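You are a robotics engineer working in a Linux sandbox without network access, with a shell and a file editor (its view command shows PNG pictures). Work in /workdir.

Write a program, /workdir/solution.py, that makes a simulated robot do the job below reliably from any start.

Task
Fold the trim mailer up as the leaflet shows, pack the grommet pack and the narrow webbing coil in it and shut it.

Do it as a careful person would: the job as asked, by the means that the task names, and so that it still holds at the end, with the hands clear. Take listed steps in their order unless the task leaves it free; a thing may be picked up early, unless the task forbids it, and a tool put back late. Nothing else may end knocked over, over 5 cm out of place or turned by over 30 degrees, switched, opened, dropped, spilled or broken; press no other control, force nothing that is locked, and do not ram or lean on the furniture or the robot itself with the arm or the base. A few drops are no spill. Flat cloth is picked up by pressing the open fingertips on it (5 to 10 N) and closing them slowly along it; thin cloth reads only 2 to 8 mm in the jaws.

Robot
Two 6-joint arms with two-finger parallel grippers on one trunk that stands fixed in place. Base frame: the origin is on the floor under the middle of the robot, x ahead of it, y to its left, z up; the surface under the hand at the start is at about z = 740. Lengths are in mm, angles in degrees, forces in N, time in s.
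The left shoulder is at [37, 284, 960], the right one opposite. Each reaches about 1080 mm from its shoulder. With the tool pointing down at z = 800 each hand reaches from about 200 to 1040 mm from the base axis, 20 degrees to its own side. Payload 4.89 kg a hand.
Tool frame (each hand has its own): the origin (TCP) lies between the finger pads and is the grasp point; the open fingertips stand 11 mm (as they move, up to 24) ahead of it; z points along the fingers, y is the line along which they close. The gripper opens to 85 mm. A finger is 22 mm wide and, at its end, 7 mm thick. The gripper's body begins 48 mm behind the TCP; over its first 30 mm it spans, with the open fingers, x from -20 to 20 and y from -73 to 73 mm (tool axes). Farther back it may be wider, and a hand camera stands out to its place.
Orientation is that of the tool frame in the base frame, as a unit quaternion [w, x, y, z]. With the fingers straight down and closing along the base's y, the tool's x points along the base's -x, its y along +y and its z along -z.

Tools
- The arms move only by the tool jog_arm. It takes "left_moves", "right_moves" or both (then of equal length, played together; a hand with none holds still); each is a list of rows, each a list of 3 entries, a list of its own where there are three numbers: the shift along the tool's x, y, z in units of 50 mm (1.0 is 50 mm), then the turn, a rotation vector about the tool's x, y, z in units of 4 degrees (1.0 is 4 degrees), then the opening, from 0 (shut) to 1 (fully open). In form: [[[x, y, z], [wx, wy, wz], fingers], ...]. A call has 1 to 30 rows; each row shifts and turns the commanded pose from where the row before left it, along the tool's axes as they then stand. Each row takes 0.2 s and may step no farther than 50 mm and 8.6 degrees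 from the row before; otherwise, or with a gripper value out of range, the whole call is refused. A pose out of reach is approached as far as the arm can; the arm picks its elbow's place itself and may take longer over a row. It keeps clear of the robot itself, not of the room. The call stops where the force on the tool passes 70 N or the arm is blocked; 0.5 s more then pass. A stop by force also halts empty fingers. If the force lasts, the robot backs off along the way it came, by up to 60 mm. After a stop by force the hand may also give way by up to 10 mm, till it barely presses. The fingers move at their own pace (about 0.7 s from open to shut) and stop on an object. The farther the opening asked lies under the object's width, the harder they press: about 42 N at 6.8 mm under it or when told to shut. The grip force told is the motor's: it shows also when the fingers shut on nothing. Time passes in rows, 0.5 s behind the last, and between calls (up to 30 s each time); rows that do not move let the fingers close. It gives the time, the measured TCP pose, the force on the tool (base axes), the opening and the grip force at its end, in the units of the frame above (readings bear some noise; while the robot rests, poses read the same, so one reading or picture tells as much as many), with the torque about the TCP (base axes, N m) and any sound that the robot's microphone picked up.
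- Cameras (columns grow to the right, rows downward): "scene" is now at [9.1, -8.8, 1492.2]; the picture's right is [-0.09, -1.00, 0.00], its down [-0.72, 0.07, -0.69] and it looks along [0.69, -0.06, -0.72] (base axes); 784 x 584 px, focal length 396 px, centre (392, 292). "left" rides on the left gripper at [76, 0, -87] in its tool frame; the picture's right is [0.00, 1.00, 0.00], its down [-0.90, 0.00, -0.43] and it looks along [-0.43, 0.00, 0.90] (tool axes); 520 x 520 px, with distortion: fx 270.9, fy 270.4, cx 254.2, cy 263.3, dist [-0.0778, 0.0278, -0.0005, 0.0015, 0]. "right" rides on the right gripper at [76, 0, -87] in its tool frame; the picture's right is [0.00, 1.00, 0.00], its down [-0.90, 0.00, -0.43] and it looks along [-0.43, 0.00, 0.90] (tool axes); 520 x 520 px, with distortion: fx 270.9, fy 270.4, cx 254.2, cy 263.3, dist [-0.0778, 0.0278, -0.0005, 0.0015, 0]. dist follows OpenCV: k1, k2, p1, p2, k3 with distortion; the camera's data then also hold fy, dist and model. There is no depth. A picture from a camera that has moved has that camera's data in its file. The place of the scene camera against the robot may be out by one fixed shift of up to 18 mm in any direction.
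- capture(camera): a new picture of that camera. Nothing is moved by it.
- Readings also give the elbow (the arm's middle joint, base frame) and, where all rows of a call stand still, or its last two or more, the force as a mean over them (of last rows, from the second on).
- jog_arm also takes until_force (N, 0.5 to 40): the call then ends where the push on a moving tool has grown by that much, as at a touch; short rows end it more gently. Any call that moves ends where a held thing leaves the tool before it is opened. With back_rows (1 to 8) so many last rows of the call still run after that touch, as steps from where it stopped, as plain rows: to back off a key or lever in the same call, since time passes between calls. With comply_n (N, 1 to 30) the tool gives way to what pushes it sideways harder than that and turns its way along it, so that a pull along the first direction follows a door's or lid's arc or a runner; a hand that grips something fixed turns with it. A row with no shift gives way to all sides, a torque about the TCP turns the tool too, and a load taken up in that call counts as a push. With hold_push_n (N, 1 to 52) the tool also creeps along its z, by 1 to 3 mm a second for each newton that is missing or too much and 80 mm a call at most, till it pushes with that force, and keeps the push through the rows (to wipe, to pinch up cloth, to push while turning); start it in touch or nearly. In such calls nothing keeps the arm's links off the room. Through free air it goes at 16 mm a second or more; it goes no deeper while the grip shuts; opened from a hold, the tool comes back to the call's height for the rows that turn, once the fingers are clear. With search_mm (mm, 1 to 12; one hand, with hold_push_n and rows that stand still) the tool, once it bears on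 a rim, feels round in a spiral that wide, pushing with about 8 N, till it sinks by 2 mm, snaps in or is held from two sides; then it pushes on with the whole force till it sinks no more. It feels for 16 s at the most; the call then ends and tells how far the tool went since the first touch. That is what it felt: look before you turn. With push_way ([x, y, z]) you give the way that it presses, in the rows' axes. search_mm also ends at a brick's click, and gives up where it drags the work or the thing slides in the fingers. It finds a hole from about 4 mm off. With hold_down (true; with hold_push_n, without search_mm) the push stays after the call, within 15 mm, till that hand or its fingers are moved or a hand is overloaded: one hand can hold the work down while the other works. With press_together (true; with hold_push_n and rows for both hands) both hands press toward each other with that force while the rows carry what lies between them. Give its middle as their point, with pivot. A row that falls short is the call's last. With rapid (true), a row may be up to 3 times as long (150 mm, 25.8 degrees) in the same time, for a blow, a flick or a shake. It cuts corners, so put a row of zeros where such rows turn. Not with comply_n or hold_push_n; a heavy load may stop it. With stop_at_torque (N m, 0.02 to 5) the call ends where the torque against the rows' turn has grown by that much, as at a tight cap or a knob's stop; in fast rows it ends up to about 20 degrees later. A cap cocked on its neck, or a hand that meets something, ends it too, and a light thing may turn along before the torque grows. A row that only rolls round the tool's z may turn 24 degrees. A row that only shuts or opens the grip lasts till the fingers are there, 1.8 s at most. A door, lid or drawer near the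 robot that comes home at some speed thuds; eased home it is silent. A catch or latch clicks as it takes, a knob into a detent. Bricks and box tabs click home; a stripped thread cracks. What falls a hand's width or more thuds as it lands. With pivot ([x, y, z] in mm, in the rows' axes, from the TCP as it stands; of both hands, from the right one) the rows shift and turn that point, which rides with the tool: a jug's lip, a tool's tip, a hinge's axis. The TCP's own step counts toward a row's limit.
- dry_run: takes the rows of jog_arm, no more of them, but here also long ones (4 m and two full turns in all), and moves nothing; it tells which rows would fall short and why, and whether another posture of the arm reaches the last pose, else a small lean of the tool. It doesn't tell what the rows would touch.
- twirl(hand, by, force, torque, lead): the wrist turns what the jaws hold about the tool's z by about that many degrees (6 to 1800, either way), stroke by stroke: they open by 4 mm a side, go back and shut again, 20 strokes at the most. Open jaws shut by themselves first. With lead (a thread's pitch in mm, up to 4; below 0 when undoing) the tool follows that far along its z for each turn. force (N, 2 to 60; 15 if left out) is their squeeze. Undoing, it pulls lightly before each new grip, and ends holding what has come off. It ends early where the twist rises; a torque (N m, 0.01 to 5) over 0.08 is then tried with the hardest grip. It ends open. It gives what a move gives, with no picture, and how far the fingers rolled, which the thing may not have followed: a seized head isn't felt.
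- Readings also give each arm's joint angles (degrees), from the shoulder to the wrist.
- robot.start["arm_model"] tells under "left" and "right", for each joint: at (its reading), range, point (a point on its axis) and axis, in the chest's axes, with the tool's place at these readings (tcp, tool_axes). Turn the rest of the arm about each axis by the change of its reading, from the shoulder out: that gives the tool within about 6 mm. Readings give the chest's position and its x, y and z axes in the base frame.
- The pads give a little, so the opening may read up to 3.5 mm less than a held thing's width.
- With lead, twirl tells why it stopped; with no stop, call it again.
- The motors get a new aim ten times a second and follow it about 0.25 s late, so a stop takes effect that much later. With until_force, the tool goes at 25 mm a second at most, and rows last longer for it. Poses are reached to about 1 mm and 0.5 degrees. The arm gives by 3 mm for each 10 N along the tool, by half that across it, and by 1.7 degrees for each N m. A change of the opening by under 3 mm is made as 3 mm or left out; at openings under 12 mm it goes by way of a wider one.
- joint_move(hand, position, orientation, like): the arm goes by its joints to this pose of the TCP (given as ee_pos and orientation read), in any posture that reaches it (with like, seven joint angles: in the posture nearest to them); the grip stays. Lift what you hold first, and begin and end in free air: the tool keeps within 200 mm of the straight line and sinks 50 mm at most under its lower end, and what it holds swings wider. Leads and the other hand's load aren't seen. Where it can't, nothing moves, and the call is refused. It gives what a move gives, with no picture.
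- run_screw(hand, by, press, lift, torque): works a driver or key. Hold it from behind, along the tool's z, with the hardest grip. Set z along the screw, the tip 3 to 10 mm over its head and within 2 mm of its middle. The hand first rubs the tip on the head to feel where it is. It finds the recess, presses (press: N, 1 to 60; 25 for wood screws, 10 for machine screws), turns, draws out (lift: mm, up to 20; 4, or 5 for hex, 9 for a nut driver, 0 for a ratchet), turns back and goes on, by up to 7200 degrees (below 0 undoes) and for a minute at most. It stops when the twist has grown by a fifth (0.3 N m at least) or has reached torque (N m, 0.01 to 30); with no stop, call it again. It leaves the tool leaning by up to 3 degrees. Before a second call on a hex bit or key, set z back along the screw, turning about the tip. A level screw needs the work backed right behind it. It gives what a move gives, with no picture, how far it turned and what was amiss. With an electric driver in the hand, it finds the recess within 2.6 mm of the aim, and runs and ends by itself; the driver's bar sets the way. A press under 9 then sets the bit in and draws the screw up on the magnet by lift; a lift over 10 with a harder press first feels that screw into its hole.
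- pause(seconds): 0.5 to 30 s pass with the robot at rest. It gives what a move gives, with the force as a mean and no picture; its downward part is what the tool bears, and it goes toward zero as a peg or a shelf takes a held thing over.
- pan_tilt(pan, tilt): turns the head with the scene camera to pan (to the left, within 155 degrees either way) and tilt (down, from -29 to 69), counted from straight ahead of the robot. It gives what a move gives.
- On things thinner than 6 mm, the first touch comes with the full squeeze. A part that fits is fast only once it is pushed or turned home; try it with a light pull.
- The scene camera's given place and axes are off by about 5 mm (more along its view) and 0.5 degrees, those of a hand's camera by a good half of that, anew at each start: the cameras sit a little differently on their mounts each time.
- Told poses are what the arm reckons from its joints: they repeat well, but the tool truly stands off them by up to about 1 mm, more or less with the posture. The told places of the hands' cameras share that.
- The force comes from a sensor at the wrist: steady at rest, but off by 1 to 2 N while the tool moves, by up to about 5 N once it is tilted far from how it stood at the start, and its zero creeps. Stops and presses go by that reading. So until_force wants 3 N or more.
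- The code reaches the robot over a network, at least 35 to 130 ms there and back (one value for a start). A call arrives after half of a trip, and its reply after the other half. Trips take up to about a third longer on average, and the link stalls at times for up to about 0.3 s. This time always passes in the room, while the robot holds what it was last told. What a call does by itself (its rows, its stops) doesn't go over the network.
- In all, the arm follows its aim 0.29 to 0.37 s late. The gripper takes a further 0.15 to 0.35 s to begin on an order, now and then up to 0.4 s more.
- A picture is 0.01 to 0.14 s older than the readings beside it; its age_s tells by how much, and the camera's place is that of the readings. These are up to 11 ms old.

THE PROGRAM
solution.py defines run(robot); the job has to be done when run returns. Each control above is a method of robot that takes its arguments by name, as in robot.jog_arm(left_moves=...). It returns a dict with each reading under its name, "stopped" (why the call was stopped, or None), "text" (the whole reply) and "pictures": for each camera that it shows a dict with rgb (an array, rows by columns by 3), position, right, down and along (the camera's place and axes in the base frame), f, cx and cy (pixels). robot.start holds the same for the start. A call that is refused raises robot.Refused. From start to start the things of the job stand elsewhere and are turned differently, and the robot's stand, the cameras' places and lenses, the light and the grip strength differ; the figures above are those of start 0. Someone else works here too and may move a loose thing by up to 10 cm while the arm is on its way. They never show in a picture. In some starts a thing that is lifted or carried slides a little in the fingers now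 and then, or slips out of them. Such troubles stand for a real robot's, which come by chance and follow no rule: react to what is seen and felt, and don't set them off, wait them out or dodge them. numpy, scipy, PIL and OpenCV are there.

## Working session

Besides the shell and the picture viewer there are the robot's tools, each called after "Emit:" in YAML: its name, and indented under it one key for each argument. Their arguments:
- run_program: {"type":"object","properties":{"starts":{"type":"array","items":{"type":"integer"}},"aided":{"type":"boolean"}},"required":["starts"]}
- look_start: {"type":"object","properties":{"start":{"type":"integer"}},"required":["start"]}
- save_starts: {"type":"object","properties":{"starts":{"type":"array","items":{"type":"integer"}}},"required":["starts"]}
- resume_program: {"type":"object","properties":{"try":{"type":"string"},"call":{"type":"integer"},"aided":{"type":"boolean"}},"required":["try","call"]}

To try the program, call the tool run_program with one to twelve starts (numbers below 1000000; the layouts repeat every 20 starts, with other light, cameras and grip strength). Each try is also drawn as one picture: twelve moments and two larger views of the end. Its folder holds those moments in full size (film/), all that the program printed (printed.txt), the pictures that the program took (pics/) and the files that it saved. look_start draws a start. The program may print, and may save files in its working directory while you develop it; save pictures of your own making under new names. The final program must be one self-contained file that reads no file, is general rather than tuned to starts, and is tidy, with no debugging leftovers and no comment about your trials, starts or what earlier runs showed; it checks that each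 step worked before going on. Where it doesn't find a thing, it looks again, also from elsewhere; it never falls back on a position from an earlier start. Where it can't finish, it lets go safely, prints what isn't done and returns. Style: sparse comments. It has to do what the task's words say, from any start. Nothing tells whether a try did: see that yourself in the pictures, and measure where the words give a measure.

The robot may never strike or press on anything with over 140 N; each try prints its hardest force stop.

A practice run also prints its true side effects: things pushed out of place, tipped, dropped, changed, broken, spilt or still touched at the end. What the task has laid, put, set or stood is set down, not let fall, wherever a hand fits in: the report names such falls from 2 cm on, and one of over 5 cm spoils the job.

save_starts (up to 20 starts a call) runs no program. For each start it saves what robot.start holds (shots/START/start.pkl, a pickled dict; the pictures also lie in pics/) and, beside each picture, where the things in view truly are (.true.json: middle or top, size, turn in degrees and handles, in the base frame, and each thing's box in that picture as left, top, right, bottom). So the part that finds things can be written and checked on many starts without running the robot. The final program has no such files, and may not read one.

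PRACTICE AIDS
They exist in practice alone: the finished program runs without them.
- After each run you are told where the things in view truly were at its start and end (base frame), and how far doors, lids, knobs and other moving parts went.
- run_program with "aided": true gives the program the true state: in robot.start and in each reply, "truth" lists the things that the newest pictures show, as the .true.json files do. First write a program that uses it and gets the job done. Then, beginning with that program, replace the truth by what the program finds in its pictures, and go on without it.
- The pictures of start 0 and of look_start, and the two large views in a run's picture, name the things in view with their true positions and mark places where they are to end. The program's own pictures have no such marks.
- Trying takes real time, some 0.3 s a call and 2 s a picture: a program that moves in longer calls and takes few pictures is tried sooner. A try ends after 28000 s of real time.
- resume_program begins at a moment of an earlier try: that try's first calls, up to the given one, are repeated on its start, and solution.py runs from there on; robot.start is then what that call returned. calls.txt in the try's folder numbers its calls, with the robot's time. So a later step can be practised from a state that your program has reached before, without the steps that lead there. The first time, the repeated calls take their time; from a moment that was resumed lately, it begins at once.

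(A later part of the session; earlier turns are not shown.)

```bash
cd /workdir; cat src/c_rig.py src/d_job.py
```

```text
# ---------------------------------------------------------------- the robot

DOWN = np.diag([-1., 1., -1.])
TOO_FAR, SLIPPED = 'out of reach', 'left the tool'


def split_turn(rot):
    """The tool's lean off the vertical, and its roll away from camera-toward-the-robot."""
    axis = np.cross(-UP, rot[:, 2])
    lean = axis / max(np.linalg.norm(axis), 1e-9) * np.arccos(np.clip(-rot[2, 2], -1, 1))
    level = Rotation.from_rotvec(-lean).as_matrix() @ rot
    return np.r_[lean, np.arctan2(-level[1, 0], -level[0, 0])]


def join_turn(turn):
    return Rotation.from_rotvec(turn[:3]).as_matrix() @ spin(UP, np.degrees(turn[3])) @ DOWN


def glide(start, goal, step):
    """Poses along a straight line; the wrist never rolls round by the far side."""
    a, b = split_turn(start.rot), split_turn(goal.rot)
    count = int(max(np.linalg.norm(goal.tcp - start.tcp) / step - 1e-6, 0)) + 1
    while True:
        poses = [Pose(start.tcp + (goal.tcp - start.tcp) * t, join_turn(a + (b - a) * t), goal.gap)
                 for t in np.linspace(0, 1, count + 1)]
        if all(np.linalg.norm(turn_between(p.rot, q.rot)) < np.radians(8.4) for p, q in zip(poses, poses[1:])):
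            return poses[1:]
        count += 1


class Rig:
    def __init__(self, robot):
        self.robot, self.reading = robot, robot.start
        self.mounts = {name: np.zeros(6) for name in ('scene', 'left', 'right')}
        self.aim = {side: self.pose(side) for side in SIDES}
        self.zero = {side: np.zeros(3) for side in SIDES}
        self.clicks = 0

    def read(self, side, what):
        return np.array(self.reading[f'{SIDES[side]}_{what}'], float)

    def pose(self, side):
        rot = Rotation.from_quat(np.roll(self.read(side, 'orientation'), -1)).as_matrix()
        return Pose(self.read(side, 'ee_pos'), rot, float(np.clip(self.read(side, 'width'), 0, OPEN)))

    def width(self, side):
        return float(self.read(side, 'width'))

    def force(self, side):
        return self.read(side, 'wrist_force') - self.zero[side]

    def tare(self, side):
        self.zero[side] = self.read(side, 'wrist_force')

    def rebase(self, side):
        self.aim[side] = self.pose(side)._replace(gap=self.aim[side].gap)

    def wait(self, seconds):
        while seconds > 0:
            self.reading = self.robot.pause(seconds=float(np.clip(seconds, .5, 30)))
            seconds -= 30

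    def look(self, camera):
        name = SIDES.get(camera, camera)
        view = View(name, self.robot.capture(camera=name)['pictures'][name], self.mounts[name])
        for side in SIDES:
            view.hide(self.pose(side).hulls()[:4 if side == camera else 5])
        return view

    def play(self, paths, **options):
        """Runs one row for each pose. Returns why the robot stopped early, if it did."""
        length = max(map(len, paths.values()))
        paths = {side: path + path[-1:] * (length - len(path)) for side, path in paths.items()}
        for first in range(0, length, 30):
            moves = {}
            for side, path in paths.items():
                rows = moves[SIDES[side] + '_moves'] = []
                for pose in path[first:first + 30]:
                    last, self.aim[side] = self.aim[side], pose
                    rows.append([((pose.tcp - last.tcp) @ last.rot / 50).tolist(),
                                 (np.degrees(turn_between(last.rot, pose.rot)) / 4).tolist(),
                                 float(np.clip(pose.gap / OPEN, 0, 1))])
            self.reading = self.robot.jog_arm(**moves, **options)
            self.clicks += self.reading['text'].count('click')
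            stopped = self.reading['stopped'] or (TOO_FAR if TOO_FAR in self.reading['text'] else None)
            if stopped:
                for side in paths:
                    self.rebase(side)
                return stopped
        return None

    def path(self, side, poses, step):
        ends = [self.aim[side], *poses]
        return [pose for a, b in zip(ends, ends[1:]) for pose in glide(a, b, step)]

    def follow(self, goals, step):
        """Runs through the poses, and on past one just out of reach or card that leaves the fingers."""
        for _ in range(8):
            paths = {side: self.path(side, poses, step) for side, poses in goals.items()}
            stopped = self.play(paths)
            if not stopped:
                return
            if stopped != TOO_FAR and SLIPPED not in stopped:
                break
            print('resumed after', stopped[:40])  # dev
            done = {side: np.argmin([np.linalg.norm(pose.tcp - self.aim[side].tcp) for pose in path])
                    + (stopped == TOO_FAR) for side, path in paths.items()}
            goals = {side: path[done[side]:] for side, path in paths.items() if path[done[side]:]}
            if not goals:
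                return
        raise Failure(stopped)

    def push(self, side, *poses, step=12.):
        """A move in touch with the work."""
        self.follow({side: poses}, step)

    def travel(self, goals, step=48.):
        """A move of one hand or both through free air."""
        self.follow(goals, step)
        for side, poses in goals.items():
            self.rebase(side)
            self.tare(side)
            if np.linalg.norm(self.aim[side].tcp - poses[-1].tcp) > 20:
                raise Failure(f'the {SIDES[side]} hand did not get where it was sent')

    def move(self, side, *poses, step=48.):
        self.travel({side: poses}, step)

    def grip(self, side, gap):
        self.play({side: [self.aim[side]._replace(gap=gap)]})
        return self.width(side)

    def feel(self, side, shift, step=2., newtons=4.):
        """Moves on until something is touched; tells whether it was."""
        return bool(self.play({side: self.path(side, [self.aim[side].shifted(shift)], step)}, until_force=newtons))

    def bear(self, side, load, slack=3., tries=3):
        """Leans on what the fingers touch with this force, by the arm's own give."""
        for _ in range(tries):
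            missing = load + self.force(side)
            if np.linalg.norm(missing) < slack:
                break
            rot = self.aim[side].rot
            self.push(side, self.aim[side].shifted(rot @ (missing @ rot * [.2, .2, .33])), step=4.)
        return -self.force(side) @ unit(load)


# ---------------------------------------------------------------- the job

OVERHANG = 42.
SETTLE = 8.
GRIP_Z = 7.5
BLANK = np.vstack(list(outlines({}).values()))
NOOK = vec(141, 57, 0)

Step = namedtuple('Step', 'name action goal check', defaults=[None])


def rolled(angle):
    """The fingers straight down, the camera turned this far from the front toward the right."""
    return attitude(camera=(sind(angle), -cosd(angle)))


def in_reach(side, point, slack=0.):
    return np.hypot(point[0] - 60, point[1] + side * 420) < 880 + slack


class Job:
    def __init__(self, robot):
        self.rig = Rig(robot)
        self.box, self.bench, self.holder = Frame([700, 0, BENCH_Z], 0), None, None
        self.angles, self.level, self.views = {}, {}, {}
        self.places, self.packed = dict.fromkeys(ARTICLES), {}

    def rest_pose(self, side):
        return Frame([430, 0, BENCH_Z], -90).pose((side * 450, 0, 270), rolled(0), OPEN)

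    def mark_articles(self, view):
        for article, place in self.places.items():
            self.places[article] = find_article(view, article, self.box, self.angles) or place

    def misfit(self, views, frame=None, angles=None):
        others = [place for place in self.places.values() if place]
        return max(misfit(view, frame or self.box, angles or self.angles, self.bench, others) for view in views)

    def depth(self, u=0., v=0.):
        """How far in from the front edge of the bench a point of the mailer is."""
        return self.bench.local(self.box.point((u, v, 0)))[1]

    def find_blank(self):
        rig = self.rig
        rig.travel({side: [self.rest_pose(side)] for side in SIDES})
        for pan, tilt in ((0, 46), (12, 50), (-12, 42)):
            rig.reading = rig.robot.pan_tilt(pan=pan, tilt=tilt)
            view = rig.look('scene')
            frame, score = search_card(view, self.box, {})
            if score > .6:
                self.box = fit_card([view], frame, {}, reaches=(6, 4, 3))[0]
                self.mark_articles(view)
                return view
        raise Failure('the blank was not found')

    def view_blank(self, roll, height):
        middle = self.box.point((0, 30, 0))
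        over = Frame([min(middle[0], 740), np.clip(middle[1], -120, 120), middle[2]], -90)
        self.rig.travel({side: [over.pose((side * 140, 0, height), attitude(
            (side, 0), 12, (side * sind(roll), -cosd(roll))))] for side in SIDES})
        return [self.rig.look(side) for side in SIDES]

    def survey_blank(self, calibrate=False):
        """Looks at the flat blank from above; its known outline can also true up the hand cameras."""
        for roll, height in ((-15, 190), (-15, 230), (20, 260)):
            views = self.view_blank(roll, height)
            frame, score = max((search_card(view, self.box, {}) for view in views), key=lambda found: found[1])
            if score > .4:
                self.box = frame
                views += self.view_blank(80, 170) if calibrate else []
                self.box, _, support = fit_card(views, frame, {}, calibrate=SIDES.values() if calibrate else ())
                for view in views:
                    self.bench = self.bench or find_bench_edge(view, self.box)
                self.note('surveyed', None, self.box.origin, round(self.box.yaw, 1), sum(support.values()), self.bench and round(self.misfit(views), 1))
                if self.bench and sum(support.values()) > 70 * len(views) and self.misfit(views) < 15:
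                    return
            self.find_blank()
        raise Failure('the blank was not seen clearly from above')

    def work_place(self):
        return Frame(self.bench.point((0, 113 - OVERHANG, 0)), self.bench.yaw)

    def blank_way(self, turn):
        """The blank's places as it turns and goes to the front edge, clear of the back of the bench."""
        def home(yaw):
            depths = (BLANK @ spin(UP, yaw - self.bench.yaw).T)[:, 1]
            return vec(0, min(-OVERHANG - depths.min(), BENCH_DEPTH - depths.max(), 135), 0)
        away = self.bench.local(self.box.origin) - home(self.box.yaw)
        count = int(max(abs(turn) / 6, np.linalg.norm(away) / 12, 2)) + 1
        return [Frame(self.bench.point(home(self.box.yaw + turn * t) + away * (1 - t) ** 2), self.box.yaw + turn * t)
                for t in np.linspace(0, 1, count + 1)]

    def plan_shift(self):
        """Picks two opposite nooks of the blank, one for each hand, and the way they can take it."""
        wanted, plans = wrap(self.bench.yaw - self.box.yaw), []
        for signs in ((1, 1, 0), (1, -1, 0), (-1, 1, 0), (-1, -1, 0)):
            nooks = {side: side * NOOK * signs for side in SIDES}
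            slant = wrap(self.box.yaw + 90 + np.degrees(np.arctan2(*nooks[RIGHT][1::-1])))
            turn = np.clip(slant + wanted, -72, 72) - slant
            way = self.blank_way(turn)
            if abs(slant) < 75 and abs(turn) > min(abs(wanted), 15) - 1e-3 and all(
                    in_reach(side, place.point(nooks[side] * 1.15)) for side in SIDES for place in way):
                plans.append((abs(turn) - abs(slant + turn / 2) / 100, nooks, way, turn))
        return max(plans, key=lambda plan: plan[0])[1:] if plans else None

    def touch_down(self, side, pose, *before):
        self.rig.move(side, *before, pose.shifted(6 * UP))
        if not self.rig.feel(side, -14 * UP):
            raise Failure('the fingers touched nothing where they were to press')

    def draw_nearer(self):
        """Slides the blank toward the robot under a fingertip."""
        rig, side = self.rig, RIGHT if self.box.origin[1] < 0 else LEFT
        pose = Frame(self.box.origin, -90).pose((0, 0, CARD), attitude((0, -1), 25))
        rig.move(-side, self.rest_pose(-side))
        self.touch_down(side, pose, pose.shifted(60 * UP))
        rig.bear(side, -9 * UP, tries=1)
        way = self.work_place().origin - self.box.origin
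        pull = unit(way) * min(1.5 * np.linalg.norm(way), 110)
        rig.push(side, rig.aim[side].shifted(pull), step=10.)
        rig.move(side, rig.aim[side].shifted(40 * UP))
        self.box = Frame(self.box.origin + .6 * pull, self.box.yaw)

    def shift_blank(self, nooks, way, turn):
        """Steers the blank between two fingertips set on the bench beside it."""
        rig = self.rig
        quarter = round(wrap(self.bench.yaw - self.box.yaw - turn / 2) / 90)
        half = vec(11, 7, 0) if quarter % 2 else vec(7, 11, 0)

        def pose(side, place, play, z):
            tip = nooks[side] + np.sign(nooks[side]) * (half + play)
            return place.pose(tip + (z - place.origin[2]) * UP, rolled(90 * quarter))
        z = self.box.origin[2]
        rig.travel({side: [pose(side, way[0], 8, z + height) for height in (70, 7)] for side in SIDES})
        if self.misfit([rig.look(side) for side in SIDES]) > 8:
            return rig.travel({side: [rig.aim[side].shifted(60 * UP)] for side in SIDES})
        for side in SIDES:
            on_bench = self.bench.local(rig.aim[side].tip())[1] > 10
            if side not in self.level and on_bench and rig.feel(side, -14 * UP):
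                self.level[side] = rig.pose(side).tip()[2]
        if not self.level:
            raise Failure('the bench top was not felt')
        self.bench.origin[2] = z = min(self.level.values())
        low = {side: min(self.level.get(side, z), z + 1.5) + .5 for side in SIDES}
        rig.play({side: rig.path(side, [pose(side, way[0], 8, low[side])]
                                 + [pose(side, place, 1.5, low[side]) for place in way], 50.) for side in SIDES})
        rig.travel({side: [pose(side, way[-1], 4, z + height) for height in (2, 40)] for side in SIDES})
        self.box = Frame([*way[-1].origin[:2], z], way[-1].yaw)

    def lined_up(self):
        off = self.work_place().local(self.box.origin)
        return self.level and abs(off[0]) < 20 and abs(off[1]) < 8 and abs(wrap(self.box.yaw - self.bench.yaw)) < 3

    def line_up(self):
        """Brings the blank square to the front edge of the bench, its front wall overhanging."""
        scene, rough = self.find_blank(), self.box
        self.survey_blank(calibrate=True)
        self.state()
        if np.linalg.norm(self.box.origin - rough.origin) < 45:
            scene.mount[:3] += (self.box.origin - rough.origin) @ scene.axes
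            self.mark_articles(scene)
        for _ in range(14):
            if self.clear_way(self.blank_way(wrap(self.bench.yaw - self.box.yaw))):
                self.survey_blank()
            elif self.lined_up():
                return
            else:
                plan = self.plan_shift()
                self.shift_blank(*plan) if plan else self.draw_nearer()
                self.survey_blank(calibrate=self.lined_up())
        raise Failure('the blank could not be lined up')

    def standby(self, side):
        return self.box.pose((side * 240, -40, 150), leaning(side, 15))

    def stand_by(self):
        """Takes the hands that hold nothing to where they see the mailer; returns which they are."""
        free = [side for side in SIDES if side != self.holder]
        goals = {side: [self.standby(side)] for side in free
                 if np.linalg.norm(self.rig.aim[side].tcp - self.standby(side).tcp) > 15}
        if goals:
            self.rig.travel(goals)
        return free

    def withdraw(self):
        """Sets down or lets go of what the hands hold and backs them away, from any pose."""
        rig = self.rig
        for side in sorted(SIDES, key=lambda side: side == self.holder):
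            rig.aim[side] = rig.pose(side)
            if rig.read(side, 'gripper_force') > 5 and rig.width(side) > 2:
                if rig.width(side) > 45:
                    rig.feel(side, -150 * UP, step=5., newtons=6.)
                rig.grip(side, min(rig.width(side) + 16, OPEN))
            lifted = rig.aim[side].shifted(15 * UP * (side == self.holder))
            if np.linalg.norm(lifted.tcp - self.standby(side).tcp) > 30 and self.box.local(lifted.tcp)[2] < 260:
                rig.play({side: rig.path(side, [lifted, lifted.backed(90), lifted.backed(90).shifted(60 * UP)], 30.)})
        self.holder = None

    def fit(self, views, frame, angles, loose=()):
        hinged = ['front', 'back'] if 'front' in angles else ['back', 'lid']
        if ('outer', LEFT) in angles:
            hinged = ['lid'] if angles['lid'] < 75 else []
        loose = [name for name in angles if name in hinged or name in loose]
        frame, angles, support = fit_card(views, frame, angles, loose)
        seen = sum(support.values()) > 25 * len(views)
        self.note('fit', None, frame.origin[:2], round(frame.yaw, 1), {k: round(angles[k]) for k in loose}, sum(support.values()), [round(self.misfit([v], frame, angles), 1) for v in views])
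        return self.misfit(views, frame, angles) if seen else np.inf, frame, angles

    def locate(self, goal=None):
        """Finds the mailer anew, and how far the creases named in goal have come toward it."""
        goal = goal or {}
        shapes = [{**self.angles, **{name: share * angle + (1 - share) * self.angles.get(name, 0.)
                                     for name, angle in goal.items()}} for share in np.linspace(1, 0, 8 if goal else 1)]
        for tolerance in (7, 12, 25):
            self.views = {side: self.rig.look(side) for side in self.stand_by()}
            views, scene = list(self.views.values()), self.rig.look('scene')
            best = self.fit(views, self.box, shapes[0])
            self.dump(views + [scene], *best[1:])
            if best[0] > 7:
                places = [search_card(scene, self.box, shape, range(-45, 46, 3))[0] for shape in (shapes[0], shapes[-1])]
                for frame in [self.box, *places]:
                    shape = min(shapes, key=lambda angles: self.misfit(views, frame, angles))
                    other = self.fit(views, frame, shape, () if shape is shapes[0] else goal)
                    best = other if other[0] < .7 * best[0] - 1 else best
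            if best[0] < tolerance:
                _, self.box, self.angles = best
                return self.mark_articles(scene)
            self.unpin()
        raise Failure('the mailer was not seen in a shape that it could have')
```

```bash
cd /workdir; cat src/e_fold.py src/h_run.py
```

```text
    # ------------------------------------------------------------ creasing

    def on_floor(self, u, v, rot):
        return self.box.pose((u, v, CARD + standoff(rot, UP)), rot)

    def hover(self, side, pose):
        """Takes a hand over the mailer and makes sure that the mailer was not moved meanwhile."""
        self.unpin()
        self.rig.move(side, pose)
        self.note('hover', None, round(self.misfit([self.rig.look(-side)]), 1))
        if self.misfit([self.rig.look(-side)]) > 25:
            raise Failure('the mailer is no longer where it was seen')

    def pin(self, side, pose, newtons=32.):
        """Presses the mailer to the bench and keeps it so while the other hand works."""
        rig = self.rig
        self.touch_down(side, pose)
        self.holder = side
        rig.bear(side, -newtons * UP, slack=4., tries=2)
        rig.play({side: [rig.aim[side]] * 3}, hold_push_n=newtons + float(np.clip(rig.zero[side][2], -6, 6)),
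                 hold_down=True, push_way=(-UP @ rig.aim[side].rot).tolist())
        self.note('held', side, rig.zero[side])
        if rig.force(side)[2] < newtons / 2:
            raise Failure('the mailer could not be held down')

    def hold(self, side, pose, newtons=32., over=110.):
        self.hover(side, pose.shifted(over * UP))
        self.pin(side, pose, newtons)

    def hold_floor(self, side):
        if self.holder != side:
            self.hold(side, self.on_floor(side * 4, 11, leaning(side, 26, -40, 42)))

    def let_go(self, side, rise):
        rig = self.rig
        rig.push(side, rig.aim[side]._replace(tcp=rig.pose(side).tcp + 3 * UP), step=5.)
        rig.move(side, rig.aim[side].shifted(rise * UP), self.standby(side))

    def unpin(self, rise=110.):
        if self.holder:
            side, self.holder = self.holder, None
            self.let_go(side, rise)

    def at_face(self, panel, spot, angles, rot, gap=0., finger=0, press=0.):
        """The pose whose fingertip touches the outer face of a panel at this spot."""
        point, turn = spot_on(panel, spot, {**self.angles, **angles})
        normal = -turn[:, 2]
        return self.box.pose(point + normal * (CARD / 2 + standoff(rot, normal, finger) - press), rot, gap, finger)

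    def low_hold(self, u=10., v=-34.):
        """The fingers laid low from the front, so that the lid can swing over them."""
        return self.on_floor(u, v, attitude((0, -1), 62))

    def lift_back(self):
        """Tips the blank over the bench's edge to get under a wing, and swings the back wall over by it."""
        rig, rot = self.rig, leaning(RIGHT, 64, 15, -75)
        if not self.lined_up():
            self.line_up()

        def pose(angle):
            slope = rot[:, 2] @ vec(0, sind(angle), -cosd(angle))
            return self.at_face(('wing', RIGHT), (111, 184), {'back': angle}, rot, press=-max(18 * slope, 0))
        brim, aside = self.low_hold(-25, -101), self.box.axes @ vec(45, 0, 0)
        self.hover(LEFT, brim.shifted(60 * UP))
        rig.travel({LEFT: [brim.shifted(5 * UP)], RIGHT: [pose(20).shifted(aside + z * UP) for z in (70, 0)]})
        rig.push(LEFT, brim.shifted((.28 * self.depth(-25, -107) - 1) * UP), step=2.)
        self.note('tipped', LEFT)
        rig.push(RIGHT, pose(20))
        rig.push(LEFT, brim.shifted(4 * UP), step=3.)
        rig.move(LEFT, brim.shifted(25 * UP), self.low_hold().shifted(25 * UP))
        self.note('released', RIGHT)
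        self.pin(LEFT, self.low_hold().shifted(4 * UP))
        rig.push(RIGHT, *map(pose, sweep(20, 138, 7)), step=25.)
        self.note('swung', RIGHT)
        rig.push(RIGHT, *map(pose, sweep(138, 56, 9)), step=25.)
        rig.move(RIGHT, rig.aim[RIGHT].backed(60))

    def behind_back(self, side, angle, height):
        return self.at_face('back', (side * 72, WALL_V + height), {'back': angle}, leaning(side, 62, 30, 0))

    def crease_back(self):
        """Card springs back by nearly half, so the wall is held bent far over for a while."""
        rig = self.rig
        if not self.holder:
            self.hold(LEFT, self.low_hold(), over=60.)

        def pose(angle):
            return self.behind_back(RIGHT, angle, 46)
        rig.move(RIGHT, pose(46).backed(80), pose(46))
        self.note('behind', RIGHT)
        rig.push(RIGHT, *map(pose, [*sweep(46, 136, 8), *sweep(136, 147, 4)]), step=25.)
        rig.wait(SETTLE)
        self.note('waited', RIGHT)
        rig.push(RIGHT, *map(pose, sweep(147, 70, 10)), step=25.)
        rig.move(RIGHT, rig.aim[RIGHT].backed(100), self.standby(RIGHT))
        self.unpin(60.)

    def at_front_edge(self, angle, clearance=0.):
        """The pose whose outer pad lies behind the front wall, reaching well past its free edge."""
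        point, turn = spot_on('front', (35, -113), {'front': angle})
        rot, outward, inner = attitude((0, -1), 35, (1, 0)), -turn[:, 1], turn[:, 2]
        tip = point + (clearance - np.interp(angle, (45, 70), (1., 0))) * outward - inner * CARD / 2
        tip = tip + 14 * (rot[:, 2] if rot[:, 2] @ inner < 0 else -outward)
        return self.box.pose(tip, rot, 40., -np.sign(rot[1, 1]))

    def raise_front(self):
        """Carries the overhanging front wall round its crease on the face of one pad."""
        if self.depth(35, -113) > -20:
            return self.draw_nearer()
        rig, pose, angle = self.rig, self.at_front_edge, max(self.angles.get('front', 0.) - 15, -4)
        self.hold(LEFT, self.on_floor(-45, 13, leaning(LEFT, 15, -30, 0)))
        rig.move(RIGHT, *[pose(angle, 9).shifted(self.box.axes @ way) for way in ((30, -20, 70), (0, -5, 15), (0, 0, 0))])
        rig.push(RIGHT, *map(pose, [angle, *sweep(angle, 136, 6), *sweep(136, 146, 5)]), step=25.)
        rig.wait(SETTLE)
        self.note('waited')
        rig.push(RIGHT, *map(pose, sweep(146, 70, 8)), step=25.)
        rig.move(RIGHT, rig.aim[RIGHT].shifted(self.box.axes @ vec(0, -25, 45)))

    def fold_ear(self, side, wall):
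        """Sweeps an ear round with the shut fingertips, far enough for it to stay square."""
        rig, ear, rear = self.rig, (wall + ' ear', side), wall == 'back'
        outward = vec(0, 1 if rear else -1, 0)

        def pose(angle):
            rot = leaning(side, 49, np.interp(angle, (0, 90), (10, -20))) if rear else leaning(side, 21)
            return self.at_face(ear, (side * 129, outward[1] * (WALL_V + 12)), {ear: angle}, rot)
        self.hold_floor(-side)
        start = pose(0).shifted(self.box.axes @ outward * 28)
        rig.move(side, start.backed(80), start)
        rig.push(side, *map(pose, sweep(0, 160, 15)), step=20.)
        rig.wait(3)
        self.note('ear', side)
        rig.push(side, *map(pose, sweep(160, 70, 20)), step=25.)
        rig.move(side, rig.aim[side].shifted(self.box.axes @ vec(side * 40 * rear, -15 * rear, 60)), self.standby(side))

    def square_walls(self, side):
        """Pushes the front and back walls upright again; the work on the ears leaves them leaning out."""
        rig = self.rig

        def front(angle):
            return self.at_face('front', (side * 55, -WALL_V - 42), {'front': angle}, attitude((side * .5, -1), 30))

        def back(angle):
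            return self.behind_back(side, angle, 42)
        self.hold_floor(-side)
        behind = back(62).backed(80)
        for pose, way in ((front, [front(58).shifted(70 * UP)]),
                          (back, [behind.shifted(self.box.axes @ vec(side * 40, -20, 30)), behind])):
            rig.move(side, *way, pose(60))
            rig.push(side, *map(pose, sweep(60, 94, 9)), step=20.)
            rig.wait(2)
            rig.push(side, *map(pose, sweep(94, 60, 17)), step=25.)
            rig.move(side, *way[::-1], self.standby(side))

    def at_brink(self):
        return all(self.depth(side * 133, -WALL_V) < -13 for side in SIDES)

    def draw_to_edge(self, side):
        """Slides the mailer by the foot of its front wall till the side flaps overhang the bench."""
        rig, rot = self.rig, leaning(side, 15, 60, 0)
        slant = self.depth(100) - self.depth(-100)
        foot = vec(np.clip(slant, -20, 20), CARD / 2 - WALL_V + standoff(rot, vec(0, 1, 0)), 6 + standoff(rot, UP))
        way = vec(0, max(35 - abs(slant) / 2, 26) - self.depth(), 0)

        def pose(*shift):
            return self.box.pose(foot + shift, rot)
        self.unpin()
        rig.move(side, pose(0, 25, 110), pose(0, 25, 25), pose(0, 6, 0))
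        rig.push(side, pose(*way), step=9.)
        self.box = Frame(self.box.point(way), self.box.yaw)
        rig.move(side, pose(0, 20, 10), pose(0, 20, 110), self.standby(side))

    def raise_side(self, side):
        """Lifts a side wall by its overhanging front edge and brings the open jaws in behind it."""
        rig, rot, wall = self.rig, leaning(side, 50, -57, 33), ('outer', side)

        def pose(angle):
            slope = rot[:, 2] @ vec(-side * sind(angle), 0, cosd(angle))
            return self.at_face(wall, (side * 133, angle / 9 - 56), {wall: angle}, rot, press=min(11 * slope, 0))
        rig.move(side, *[pose(-8).shifted(self.box.axes @ way) for way in ((0, -40, 50), (0, -25, 0), (0, 0, 0))])
        rig.push(side, *map(pose, sweep(-8, 92, 8)), step=20.)
        self.note('side 92', side)
        rig.push(side, *map(pose, sweep(92, 35, 8)), step=20.)
        start = self.rolling(side, 40, 0).shifted(self.box.axes @ vec(side * 28, 0, 0))
        rig.move(side, rig.aim[side].shifted(self.box.axes @ vec(side * 10, -35, -5)),
                 start.shifted(self.box.axes @ vec(side * 15, -90, 0)), start)
        rig.push(side, *[self.rolling(side, a, 0) for a in sweep(40, 90, 10)], step=25.)
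        rig.push(side, *[self.rolling(side, 90, a) for a in sweep(0, 100, 8)], step=20.)

    def regain_side(self, side):
        """Stands up a side wall that has sprung back half rolled."""
        rot = leaning(side, 45)

        def pose(u, z):
            return self.box.pose((side * u, -5, z), rot, 58., side * np.sign(rot[0, 1]))
        self.rig.move(side, pose(190, 70), pose(170, 30))
        self.rig.push(side, pose(OUTER_U + 5, 34), self.rolling(side, 90, 100), step=15.)

    def rolling(self, side, outer, bend):
        """The inner finger on the inner wall, bent over this far, and the outer one backing the outer wall."""
        top = min(.8 * bend, 94.)
        angles = {('outer', side): outer, ('top', side): top, ('inner', side): bend - top}
        lean = np.interp(bend, (100, 155), (35, 0))
        rot = leaning(side, lean)
        finger = -side * np.sign(rot[0, 1])
        tip = self.box.local(self.at_face(('inner', side), (side * 195, -5), angles, rot, 56., finger).tip(finger))
        gap = 56. if bend < 80 else (OUTER_U + CARD / 2 - side * tip[0]) / cosd(lean)
        return self.box.pose(tip, rot, gap, finger)

    def astride(self, side, lean, gap, out=0.):
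        """The jaws over a rolled side wall, the outer pad against it."""
        rot = leaning(side, lean)
        return self.box.pose((side * (OUTER_U + CARD / 2 + out), -5, 24), rot, gap, side * np.sign(rot[0, 1]))

    def pinch_side(self, side):
        """Squeezes the roll flat; rocking it outward eases the tabs over the floor."""
        rig = self.rig
        for _ in range(3):
            rig.push(side, self.astride(side, 0, 26), self.astride(side, -3, 23, 1.2))
            rig.push(side, self.astride(side, -3, 21, 1.2)._replace(gap=0.))
            for lean in (1, 4, 7, 10):
                if rig.width(side) > 12:
                    rig.push(side, self.astride(side, lean, rig.width(side), lean / 3)._replace(gap=0.))
                    self.note('rock', side, lean, rig.width(side))
            rig.push(side, self.astride(side, 0, min(rig.width(side), 10))._replace(gap=0.))
            self.note('flat', side, rig.width(side), rig.read(side, 'gripper_force'))
            if 6 < rig.width(side) < 11:
                return
        raise Failure(f'the {SIDES[side]} wall would not roll flat')

    def seat_tabs(self, side):
        """The pinch, slid down, drags the inner wall's tabs into their slots; a press on top drives them home."""
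        rig, height = self.rig, self.rig.pose(side).tcp[2]
        while height - rig.pose(side).tcp[2] < 4 and rig.force(side)[2] < 48 and height - rig.aim[side].tcp[2] < 24:
            rig.push(side, rig.aim[side].shifted(-4 * UP), step=2.)
            self.note('slide', side, rig.width(side), rig.clicks)
        rig.rebase(side)
        rig.grip(side, 24)
        top = self.box.pose((side * 88, -5, 63), leaning(side, 0))
        rig.move(side, rig.aim[side].shifted(54 * UP))
        self.touch_down(side, top, top.shifted(10 * UP))
        self.note('top', side)
        rig.bear(side, -30 * UP, tries=4)
        self.note('seated', side, rig.clicks)
        self.let_go(side, 20.)

    def fold_side(self, side):
        rig, begun = self.rig, self.angles.get(('top', side), 0.) > 20
        if not (begun or self.at_brink()):
            return self.draw_to_edge(side)
        self.hold_floor(-side)
        self.regain_side(side) if begun else self.raise_side(side)
        self.note('roll 100', side)
        rig.push(side, *[self.rolling(side, 90, a) for a in sweep(100, 150, 4)], step=20.)
        self.note('roll 150', side)
        self.pinch_side(side)
        self.seat_tabs(side)
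        self.unpin()
        self.angles.update(front=88., back=88.)

    def slide_back(self, side):
        """Takes the box by a side wall and sets it well onto the bench."""
        rig, grip = self.rig, self.box.pose((side * 90, -5, 35), leaning(side, 0), 10.)._replace(gap=30.)
        rig.move(side, grip.shifted(45 * UP), grip)
        if not 6 < rig.grip(side, 0) < 13:
            raise Failure('the side wall was not gripped')
        way = self.bench.axes @ vec(0, 95 - self.depth(), 0)
        rig.push(side, rig.aim[side].shifted(way), step=15.)
        self.box = Frame(self.box.origin + way, self.box.yaw)
        rig.grip(side, 30)
        rig.move(side, rig.aim[side].shifted(50 * UP), self.standby(side))

    # ------------------------------------------------------------ the whole job

    def stands(self, crease, angle):
        """Whether a crease was seen to keep its angle; ears and wings mostly show against other card."""
        if self.angles[crease] < angle - 13:
            return False
        if crease[0] in ('front ear', 'back ear', 'wing'):
            self.note('relief', None, crease, round(float(relief(self.views[crease[1]], self.box, self.angles, crease)), 2))
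            return relief(self.views[crease[1]], self.box, self.angles, crease) > .6
        return True

    def plan(self):
        """The steps in the leaflet's order."""
        def ears(side):
            return [Step(f'fold the {SIDES[side]} {wall} ear', partial(self.fold_ear, side, wall),
                         {(wall + ' ear', side): 90.}) for wall in ('back', 'front')]
        return [
            Step('line the blank up', self.line_up, {}),
            Step('lift the back wall', self.lift_back, {'back': 62., 'lid': 0.}),
            Step('crease the back wall', self.crease_back, {'back': 83.}),
            Step('raise the front wall', self.raise_front, {'front': 83.}),
            *ears(RIGHT),
            Step('draw the mailer to the edge', partial(self.draw_to_edge, LEFT), {}, self.at_brink),
            *ears(LEFT),
            Step('square the walls', partial(self.square_walls, LEFT), {'front': 85., 'back': 85.}),
            *[Step(f'roll the {SIDES[side]} wall', partial(self.fold_side, side),
                   {(name, side): 90. for name in ('outer', 'top', 'inner')}) for side in SIDES],
            Step('set the box back', partial(self.slide_back, RIGHT), {}, lambda: self.depth() > 75),
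            *[Step(f'pack the {article.name}', partial(self.pack, article), {}, partial(self.is_packed, article))
              for article in ARTICLES],
            *[Step(f'fold the {SIDES[side]} wing', partial(self.fold_wing, side), {('wing', side): 90.})
              for side in SIDES],
            Step('shut the lid', partial(self.shut, LEFT), {'lid': 90., 'tuck': 90.}, self.is_shut),
        ]

    def perform(self, step):
        """Does a step, looks at what came of it, and does it again if need be."""
        for _ in range(4):
            try:
                if self.views and ('outer', RIGHT) not in self.angles:
                    while self.clear_way(margin=8.):
                        self.locate()
                step.action()
            except Failure as trouble:
                print(f'Trying to {step.name}: {trouble}.')
                self.withdraw()
                if not self.views:
                    continue
            self.locate(step.goal)
            if step.check() if step.check else all(self.stands(*crease) for crease in step.goal.items()):
                return
        raise Failure(f'four tries to {step.name} were in vain')


def run(robot):
    job = Job(robot)
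    steps = job.plan()
    try:
        while steps:
            job.perform(steps[0])
            job.note('DONE ' + steps[0].name)
            steps.pop(0)
    except (Failure, robot.Refused) as trouble:
        print(f'Stopped: {trouble}. Not done: {", ".join(step.name for step in steps)}.')
        job.withdraw()
```

```bash
cd /workdir; cat src/f_pack.py src/g_shut.py; cat dev/tail.py
```

```text
    # ------------------------------------------------------------ the articles

    def spot(self, article):
        """Finds an article roughly: from the head, and failing that from the hands."""
        rig = self.rig
        for spread in (0, 450, 260, 380):
            views = []
            if spread:
                self.unpin()
                rig.travel({side: [self.bench.pose((side * spread, 260 - spread / 2, 300),
                                                   leaning(side, 20, -60, 0), OPEN)] for side in SIDES})
                views = [rig.look(side) for side in SIDES]
            for view in [*views, rig.look('scene')]:
                if place := find_article(view, article, self.box, self.angles):
                    self.places[article] = place
                    return place
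        raise Failure(f'the {article.name} was not found')

    def reach_for(self, side, article, place):
        """The grip across an article, and how far it leans; a far one is reached with more lean."""
        home = vec(60, -side * 420, place.origin[2]) - place.origin
        facing = np.degrees(np.arctan2(home[1], home[0])) + 90
        twist = wrap(place.yaw - facing, 180) if article.length > article.width else 0.
        extra = np.interp(np.linalg.norm(home), (860, 980), (0, 15))
        lean = 18 + extra * cosd(twist)
        rot = spin((0, 1, 0), -extra * sind(twist)) @ attitude((0, -1), lean)
        grip = Frame(place.origin, facing + twist).pose((0, 0, GRIP_Z), rot, article.width)
        return grip._replace(gap=OPEN), lean

    def beside(self, side, pose, z):
        """The pose moved out to the way round the mailer's raised lid."""
        u, v, _ = self.box.local(pose.tcp)
        return pose._replace(tcp=self.box.point((side * max(side * u, 280), v, z))) if self.angles else pose

    def pick(self, article):
        """Takes an article up a little; returns the hand and its lean."""
        rig, place = self.rig, self.places[article] or self.spot(article)
        self.unpin()
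        for _ in range(6):
            side = RIGHT if place.origin[1] < 0 else LEFT
            over = self.reach_for(side, article, place)[0].backed(100)
            far = np.linalg.norm(over.tcp - rig.aim[side].tcp) > 150
            rig.move(side, self.beside(side, over, 140) if far else over, over)
            seen = self.places[article] = find_article(rig.look(side), article, self.box, self.angles)
            self.note('over', side, article.name, place.origin, seen and (seen.origin, round(seen.yaw)))
            if not seen:
                rig.move(side, self.beside(side, over.shifted(60 * UP), 170), self.rest_pose(side))
                place = self.spot(article)
                continue
            moved, place = np.linalg.norm(seen.origin - place.origin), seen
            if moved > 25:
                continue
            grip, lean = self.reach_for(side, article, place)
            rig.move(side, grip.backed(45))
            touched = rig.feel(side, grip.tcp - rig.aim[side].tcp, step=5., newtons=6.)
            self.note('down', side, touched)
            if not touched and abs(rig.grip(side, 0) - article.width) < 6:
                if self.carry(side, article, rig.aim[side].shifted(25 * UP), step=13.):
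                    return side, lean
            rig.grip(side, OPEN)
            rig.move(side, rig.aim[side].backed(60))
        raise Failure(f'the {article.name} could not be picked up')

    def carry(self, side, article, *poses, step=35.):
        """Carries an article; tells whether it is still in the fingers."""
        rig = self.rig
        stopped = rig.play({side: rig.path(side, [pose._replace(gap=0.) for pose in poses], step)})
        rig.tare(side)
        self.note('carried', side, rig.width(side))
        if stopped and abs(rig.width(side) - article.width) < 9 and SLIPPED not in stopped:
            raise Failure(f'the {article.name} met something on its way')
        return not stopped and abs(rig.width(side) - article.width) < 9

    def deliver(self, side, article, *poses):
        """Carries an article along the poses and lowers it at the last until it rests."""
        rig, self.places[article] = self.rig, None
        if not self.carry(side, article, *poses):
            rig.move(side, rig.aim[side].shifted(70 * UP))
            return False
        rig.feel(side, -45 * UP, step=3.)
        self.note('set', side, rig.width(side))
        rig.grip(side, article.width + 12)
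        clear = rig.aim[side].backed(30)
        rig.move(side, clear, clear.shifted(75 * UP))
        return True

    def clear_way(self, way=(), margin=25.):
        """Sets aside an article that lies where the card or the hands will pass."""
        work = self.work_place() if way else self.box
        shapes = [place.point(outline) for place in [work, *way] for outline in outlines({}).values()]
        shapes.append(work.point([(u, v, 0) for u, v in mirrored([(240, -113), (240, 110), (165, 205)])]))

        def room(point):
            return -max(cv2.pointPolygonTest(np.float32(shape[:, :2]), tuple(point[:2]), True) for shape in shapes)
        for article in ARTICLES:
            if room((self.places[article] or self.spot(article)).origin) < article.length / 2 + margin:
                side, lean = self.pick(article)
                others = [place.origin for other, place in self.places.items() if place and other != article]
                spots = [self.bench.point((side * u, v, 0)) for u in (370, 430) for v in (190, 110, 270)]
                spot = Frame(max(spots, key=lambda p: min(
                    90, room(p), *[np.linalg.norm(p - other) - 50 for other in others])), self.bench.yaw)
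                if self.deliver(side, article, spot.pose((0, 0, GRIP_Z + 20), attitude((0, -1), lean), article.width)):
                    self.places[article] = spot
                return True
        return False

    def pack(self, article):
        """Lays an article in the free half of the box, the hand tipped inward so that it clears the wall."""
        rig = self.rig
        side, lean = self.pick(article)
        slot = -np.copysign(1, sum(self.packed.values())) if self.packed else RIGHT
        rot = spin((0, 1, 0), -12 * slot) @ attitude((0, -1), lean)

        def pose(u, z):
            return self.box.pose((u, 4, z), rot, article.width)
        low = rig.aim[side]
        self.deliver(side, article, self.beside(side, low, self.box.local(low.tcp)[2]),
                     low._replace(tcp=pose(side * 230, 35).tcp, rot=self.box.axes @ attitude((0, -1), lean)),
                     pose(side * 170, 100), pose(37 * slot, 100), pose(37 * slot, 42))
        rig.move(side, self.beside(side, rig.aim[side], 150))

    def is_packed(self, article):
        place = find_packed(self.views.values(), article, self.box)
        self.note('packed', None, place)
        if place is not None:
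            self.packed[article], self.places[article] = place[0], None
        return place is not None

    # ------------------------------------------------------------ shutting

    def on_tuck(self, side, bend=0., gap=0.):
        """The jaws on the tuck flap from its free edge, the flap bent over this far."""
        angles = {**self.angles, 'lid': -bend / 14, 'tuck': bend}
        point, turn = spot_on('tuck', (side * 25, TUCK_V + 16), angles)
        upright = attitude((side, 0), 15, (side, 0))
        return self.box.pose(point, turn @ spin((1, 0, 0), -90) @ upright, 3.)._replace(gap=gap)

    def take_tuck(self, side):
        rig, pose = self.rig, self.on_tuck(side, gap=45.)
        rig.move(side, pose.backed(50).shifted(self.box.axes @ vec(side * 90, -60, 0)), pose.backed(50), pose)
        if not 1.2 < rig.grip(side, 0) < 6:
            raise Failure('the tuck flap was not gripped')
        self.note('tuck taken', side, rig.width(side))

    def leave_tuck(self, side):
        self.rig.grip(side, 45)
        self.rig.move(side, self.rig.aim[side].backed(50))

    def fold_wing(self, side):
        """Sweeps a wing round while the other hand steadies the lid."""
        rig, wing = self.rig, ('wing', side)

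        def pose(angle, press=0.):
            rot = leaning(side, 55, np.interp(angle, (0, 90), (15, -20)))
            return self.at_face(wing, (side * 119, 182), {wing: angle}, rot, press=press)
        self.take_tuck(-side)
        rig.move(side, pose(0, -22).backed(70), pose(0, -22))
        rig.push(side, *map(pose, sweep(0, 162, 15)), step=20.)
        rig.wait(3)
        self.note('wing', side)
        rig.push(side, *map(pose, sweep(162, 70, 20)), step=25.)
        rig.move(side, self.standby(side))
        self.leave_tuck(-side)
        rig.move(-side, rig.aim[-side].shifted(self.box.axes @ vec(-side * 110, -50, 0)), self.standby(-side))

    def bend_tuck(self, side):
        """Creases the tuck flap only so far that it keeps the spring which holds the lid shut."""
        rig = self.rig
        self.take_tuck(side)
        rig.push(side, *[self.on_tuck(side, a) for a in sweep(0, 72, 8)], step=30.)
        rig.wait(4)
        self.note('tuck bent', side)
        rig.push(side, *[self.on_tuck(side, a) for a in sweep(72, 40, 8)], step=30.)
        self.leave_tuck(side)
        self.angles['tuck'] = 39.

    def steering(self, side, lid, tuck):
        """The front fingertip on the tuck flap's face; with the flap bent right over, the rear one meets the lid."""
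        rot = attitude((0, -1), np.interp(lid, (0, 55, 75), (-15, 4, 22)), (side, 0))
        give = np.interp(lid, (0, 40), (0, 5))
        return self.at_face('tuck', (0, TUCK_V + 25), {'lid': lid, 'tuck': tuck}, rot, 39., -np.sign(rot[1, 1]), give)

    def on_lid(self, side, lid):
        """The rear fingertip on the lid, the front one drawing clear as the lid goes down."""
        rot = attitude((0, -1), np.interp(lid, (73, 78, 90), (18, 1, -12)), (side, 0))
        gap = np.interp(lid, (73, 78), (39, 58))
        return self.at_face('lid', (0, TUCK_V - 46), {'lid': lid}, rot, gap, np.sign(rot[1, 1]), 1.)

    def steer_tuck(self, side):
        """Lowers the lid with the tuck flap bent so far over that it enters behind the front wall."""
        rig, lid, rest = self.rig, float(np.clip(self.angles['lid'] - 2, 0, 52)), self.angles['tuck']
        leg = [(lid, rest), *[(a, max(b, rest)) for a, b in ((15, rest + 20), (40, 94)) if a > lid + 8], (55, 118)]
        start = self.steering(side, lid, rest)
        rig.move(side, start.shifted(70 * UP), start.shifted(12 * UP))
        rig.push(side, *[self.steering(side, a, np.interp(a, *zip(*leg)))
                         for a in np.r_[np.linspace(lid, 55, 19), sweep(55, 74, 3)]], step=8.)
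        self.note('steered', side, rig.width(side))
        rig.push(side, *[self.on_lid(side, a) for a in sweep(73, 78, 1)], step=3.)
        self.note('freed', side)

    def shut(self, side):
        """One hand pins the box by the top of a side wall, clear of the wing, and the other works the lid."""
        rig, rot = self.rig, leaning(-side, 58)
        self.hold(-side, self.box.pose((-side * 91, 8, RIM_Z), rot, 26., side * np.sign(rot[0, 1])), 17., 40.)
        if self.angles.get('tuck', 0.) < 20:
            self.bend_tuck(side)
        if self.angles['lid'] < 72:
            self.steer_tuck(side)
        else:
            rig.move(side, self.on_lid(side, 78).shifted(70 * UP), self.on_lid(side, 78).shifted(15 * UP))
        rig.push(side, *[self.on_lid(side, a) for a in sweep(78, 92, 2)], step=5.)
        rig.wait(2)
        self.note('down', side, rig.clicks)
        rig.move(side, rig.aim[side].shifted(60 * UP), self.standby(side))
        self.unpin()

    def is_shut(self):
        if self.angles['lid'] > 75:
            self.note('lid', None, [round(self.misfit(self.views.values(), angles={**self.angles, 'lid': a}), 1) for a in (90, 88, 83, 76)])
            self.angles['lid'] = min((88., 83., 76.), key=lambda angle: self.misfit(
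                self.views.values(), angles={**self.angles, 'lid': angle}) - angle / 10)
        return self.angles['lid'] > 85


import time, builtins
def print(*a, **k):
    with open('log.txt', 'a') as f: builtins.print(*a, **k, file=f)
    if str(a[0]).startswith(('Trying', 'Stopped', 'FAIL')) or ECHO: builtins.print(*a, **k)
ECHO = False
np.set_printoptions(suppress=True, precision=1, linewidth=170)
SHORT = {'left': 'L', 'right': 'R', 'front': 'F', 'back': 'B', 'outer': 'o', 'inner': 'i', 'wall': '', 'top': 't', 'ear': 'e', 'lid': 'lid', 'wing': 'wg', 'flap': ''}
def T(rig): return {t['name']: t for t in rig.reading.get('truth') or []}
def tr(rig, tag='', side=None, F=None):
    D = T(rig)
    s = ' '.join(''.join(SHORT.get(w, w) for w in n.split()[2:]) + '=%d' % round(t['now']) for n, t in sorted(D.items()) if 'now' in t and abs(t['now']) > 1.4)
    m = D.get('trim mailer')
    m = '%s y%d%s' % (','.join('%d' % a for a in m['centre'][:2]), m['yaw'], ' t%d' % m['tilt'] if m['tilt'] else '') if m else ''
    s += ''.join(' %s%d,%d,%d' % (n[0], *D[n]['centre']) for n in ('grommet pack', 'narrow webbing coil') if n in D and tag.startswith(('surv', 'over', 'DONE', 'carr', 'set', 'down')))
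    ax = F.axes if F else np.eye(3)
    f = ' '.join('%s(%s)' % ('LR'[k > 0], ','.join('%.0f' % a for a in rig.force(k) @ ax)) for k in SIDES)
    snd = [l for l in rig.reading['text'].split('\n') if 'sound' in l.lower() or 'click' in l.lower()]
    print('%5.1f %s | %s | %s | %s' % (rig.reading['time_s'], tag, s, m, f), (F.local(rig.pose(side).tip()) if F else rig.pose(side).tcp) if side else '', snd or '', rig.reading['stopped'] and rig.reading['stopped'][:50] or '')
def true_frame(rig, z=740.):
    m = T(rig)['trim mailer']
    return Frame([*m['centre'][:2], z], m['yaw'])
Job.note = lambda self, tag='', side=None, *more: tr(self.rig, tag + ''.join(' %s' % (m,) for m in more), side, self.box)
def state(job):
    print('STATE job.box = Frame(%s, %.2f); job.bench = Frame(%s, %.2f); job.level = %s' % (np.round(job.box.origin, 1).tolist(), job.box.yaw, np.round(job.bench.origin, 1).tolist(), job.bench.yaw, {k: round(float(v), 1) for k, v in job.level.items()}), '; job.rig.mounts.update({%s})' % ', '.join('%r: vec(*%s)' % (k, np.round(v, 2).tolist()) for k, v in job.rig.mounts.items() if v.any()))
def guarded(f):
    def run(robot):
        global ECHO; ECHO = True
        job = Job(robot)
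        try: f(job, job.rig)
        except Failure as e: print('FAILURE', e); job.note('fail')
    return run
def s10(job):
    job.box = Frame([638.9, 0.4, 739.9], -90.30); job.bench = Frame([555.1, 0.0, 739.9], -89.52); job.level = {-1: 740.1, 1: 739.9} ; job.rig.mounts.update({'left': vec(*[0.49, 0.46, 4.65, -0.14, 0.16, 0.29]), 'right': vec(*[1.42, -1.44, 2.16, -0.2, -0.14, -0.12])})
def need(rig, name, lo):
    t = T(rig).get('trim mailer ' + name)
    if t and t['now'] < lo: raise Failure('%s only %.0f' % (name, t['now']))
BOXED = {'back':89,'front':89,**{(w+' ear',s):90 for w in('front','back') for s in SIDES},**{(n,s):90 for n in('outer','top','inner') for s in SIDES}}
import pickle
COUNT = [0]
def dump(self, views, frame, angles):
    COUNT[0] += 1
    D = T(self.rig)
    pickle.dump(dict(t=self.rig.reading['time_s'], views=[(v.name, v.mount.copy(), v.rgb.astype(np.uint8), v.place, v.axes, v.focal, v.centre, v.dist) for v in views], frame=(frame.origin, frame.yaw), prior=(self.box.origin, self.box.yaw), angles=dict(angles), expect=dict(self.angles), truth=D), open('loc%03d.pkl' % self.rig.reading['time_s'], 'wb'))
Job.dump = dump
def items(rig):
    D = T(rig)
    return ' '.join('%s%s y%d t%d' % (n[:4], [int(a) for a in D[n]['centre']], D[n]['yaw'], D[n]['tilt']) for n in ('grommet pack', 'narrow webbing coil') if n in D)
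def s29(job):
    job.box = Frame([592.8, 2.5, 739.4], -88.7); job.bench = Frame([554.3, 0.0, 739.4], -89.59); job.level = {-1: 739.7, 1: 739.4}
    job.rig.mounts.update({'scene': vec(*[2.06, -8.19, 7.93, 0.0, 0.0, 0.0]), 'left': vec(*[-1.29, -0.52, 7.6, -0.0, 0.41, -0.34]), 'right': vec(*[0.68, -1.57, 1.97, -0.23, 0.13, -0.37])})
def fine(job, tag, side):
    D = T(job.rig); w = SIDES[side]
    g = lambda n: D.get('trim mailer ' + n, {}).get('now', -1)
    print('%5.1f %-10s o%.1f t%.1f i%.1f sum%.1f B%.1f F%.1f e%.0f/%.0f w%.1f' % (job.rig.reading['time_s'], tag, g(w + ' outer wall'), g(w + ' wall top'), g(w + ' inner wall'), g(w + ' outer wall') + g(w + ' wall top') + g(w + ' inner wall'), g('back wall'), g('front wall'), g(w + ' back ear'), g(w + ' front ear'), job.rig.width(side)),
          job.rig.force(side) @ job.box.axes, job.box.local(job.rig.pose(side).tip()), 'clicks', job.rig.clicks, (job.rig.reading['stopped'] or '')[:30])
Job.state = state
def resume(job, name):
    steps = job.plan()
    k = [s.name for s in steps].index(name)
    for s in steps[:k]: job.angles.update(s.goal)
    return steps[k:]
def go(job, steps):
    for s in steps:
        job.perform(s); job.note('DONE ' + s.name)
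def sroll(job):
    t = round(job.rig.reading['time_s'])
    o, y, f = {261: ([583., 2., 738.7], -90.8, (-1, 0, 2)), 269: ([589.3, 2.4, 739.7], -89.6, (1, 0, 2)), 351: ([590.3, 1.8, 739.3], -88.8, (0, 0, 2))}[t]
    job.box = Frame(o, y); job.bench = Frame([553, 0, o[2]], -90)
    resume(job, 'roll the left wall'); job.holder = RIGHT
    job.rig.aim[LEFT] = job.rolling(LEFT, 90, 150); job.rig.zero[LEFT] = job.rig.read(LEFT, 'wrist_force') - job.box.axes @ vec(*f)
def margin(side, pose):
    S = vec(60, -side * 420, 960); z = pose.rot[:, 2]; W = pose.tcp - 242 * z - S
    r = np.hypot(*W[:2]); phi = np.arctan2(W[1], W[0]) - OFFSIGN[side] * np.arcsin(min(134 / r, 1))
    e, a2 = vec(np.cos(phi), np.sin(phi), 0), vec(-np.sin(phi), np.cos(phi), 0)
    a5 = unit(np.cross(z, a2)); p = W - 99.3 * a5
    return 817 - np.hypot(p @ e, p[2])
OFFSIGN = {1: 1, -1: 1}
_play = Rig.play
def play(self, paths, **o):
    for side, path in paths.items():
        m = min(margin(side, p) for p in path)
        if m < 35: print('margin', side, round(m))
    r = _play(self, paths, **o)
    if 'out of reach' in self.reading['text']: print('FAIL reach', [l for l in self.reading['text'].split('\n') if 'out of reach' in l][0][-110:])
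    return r
Rig.play = play
```

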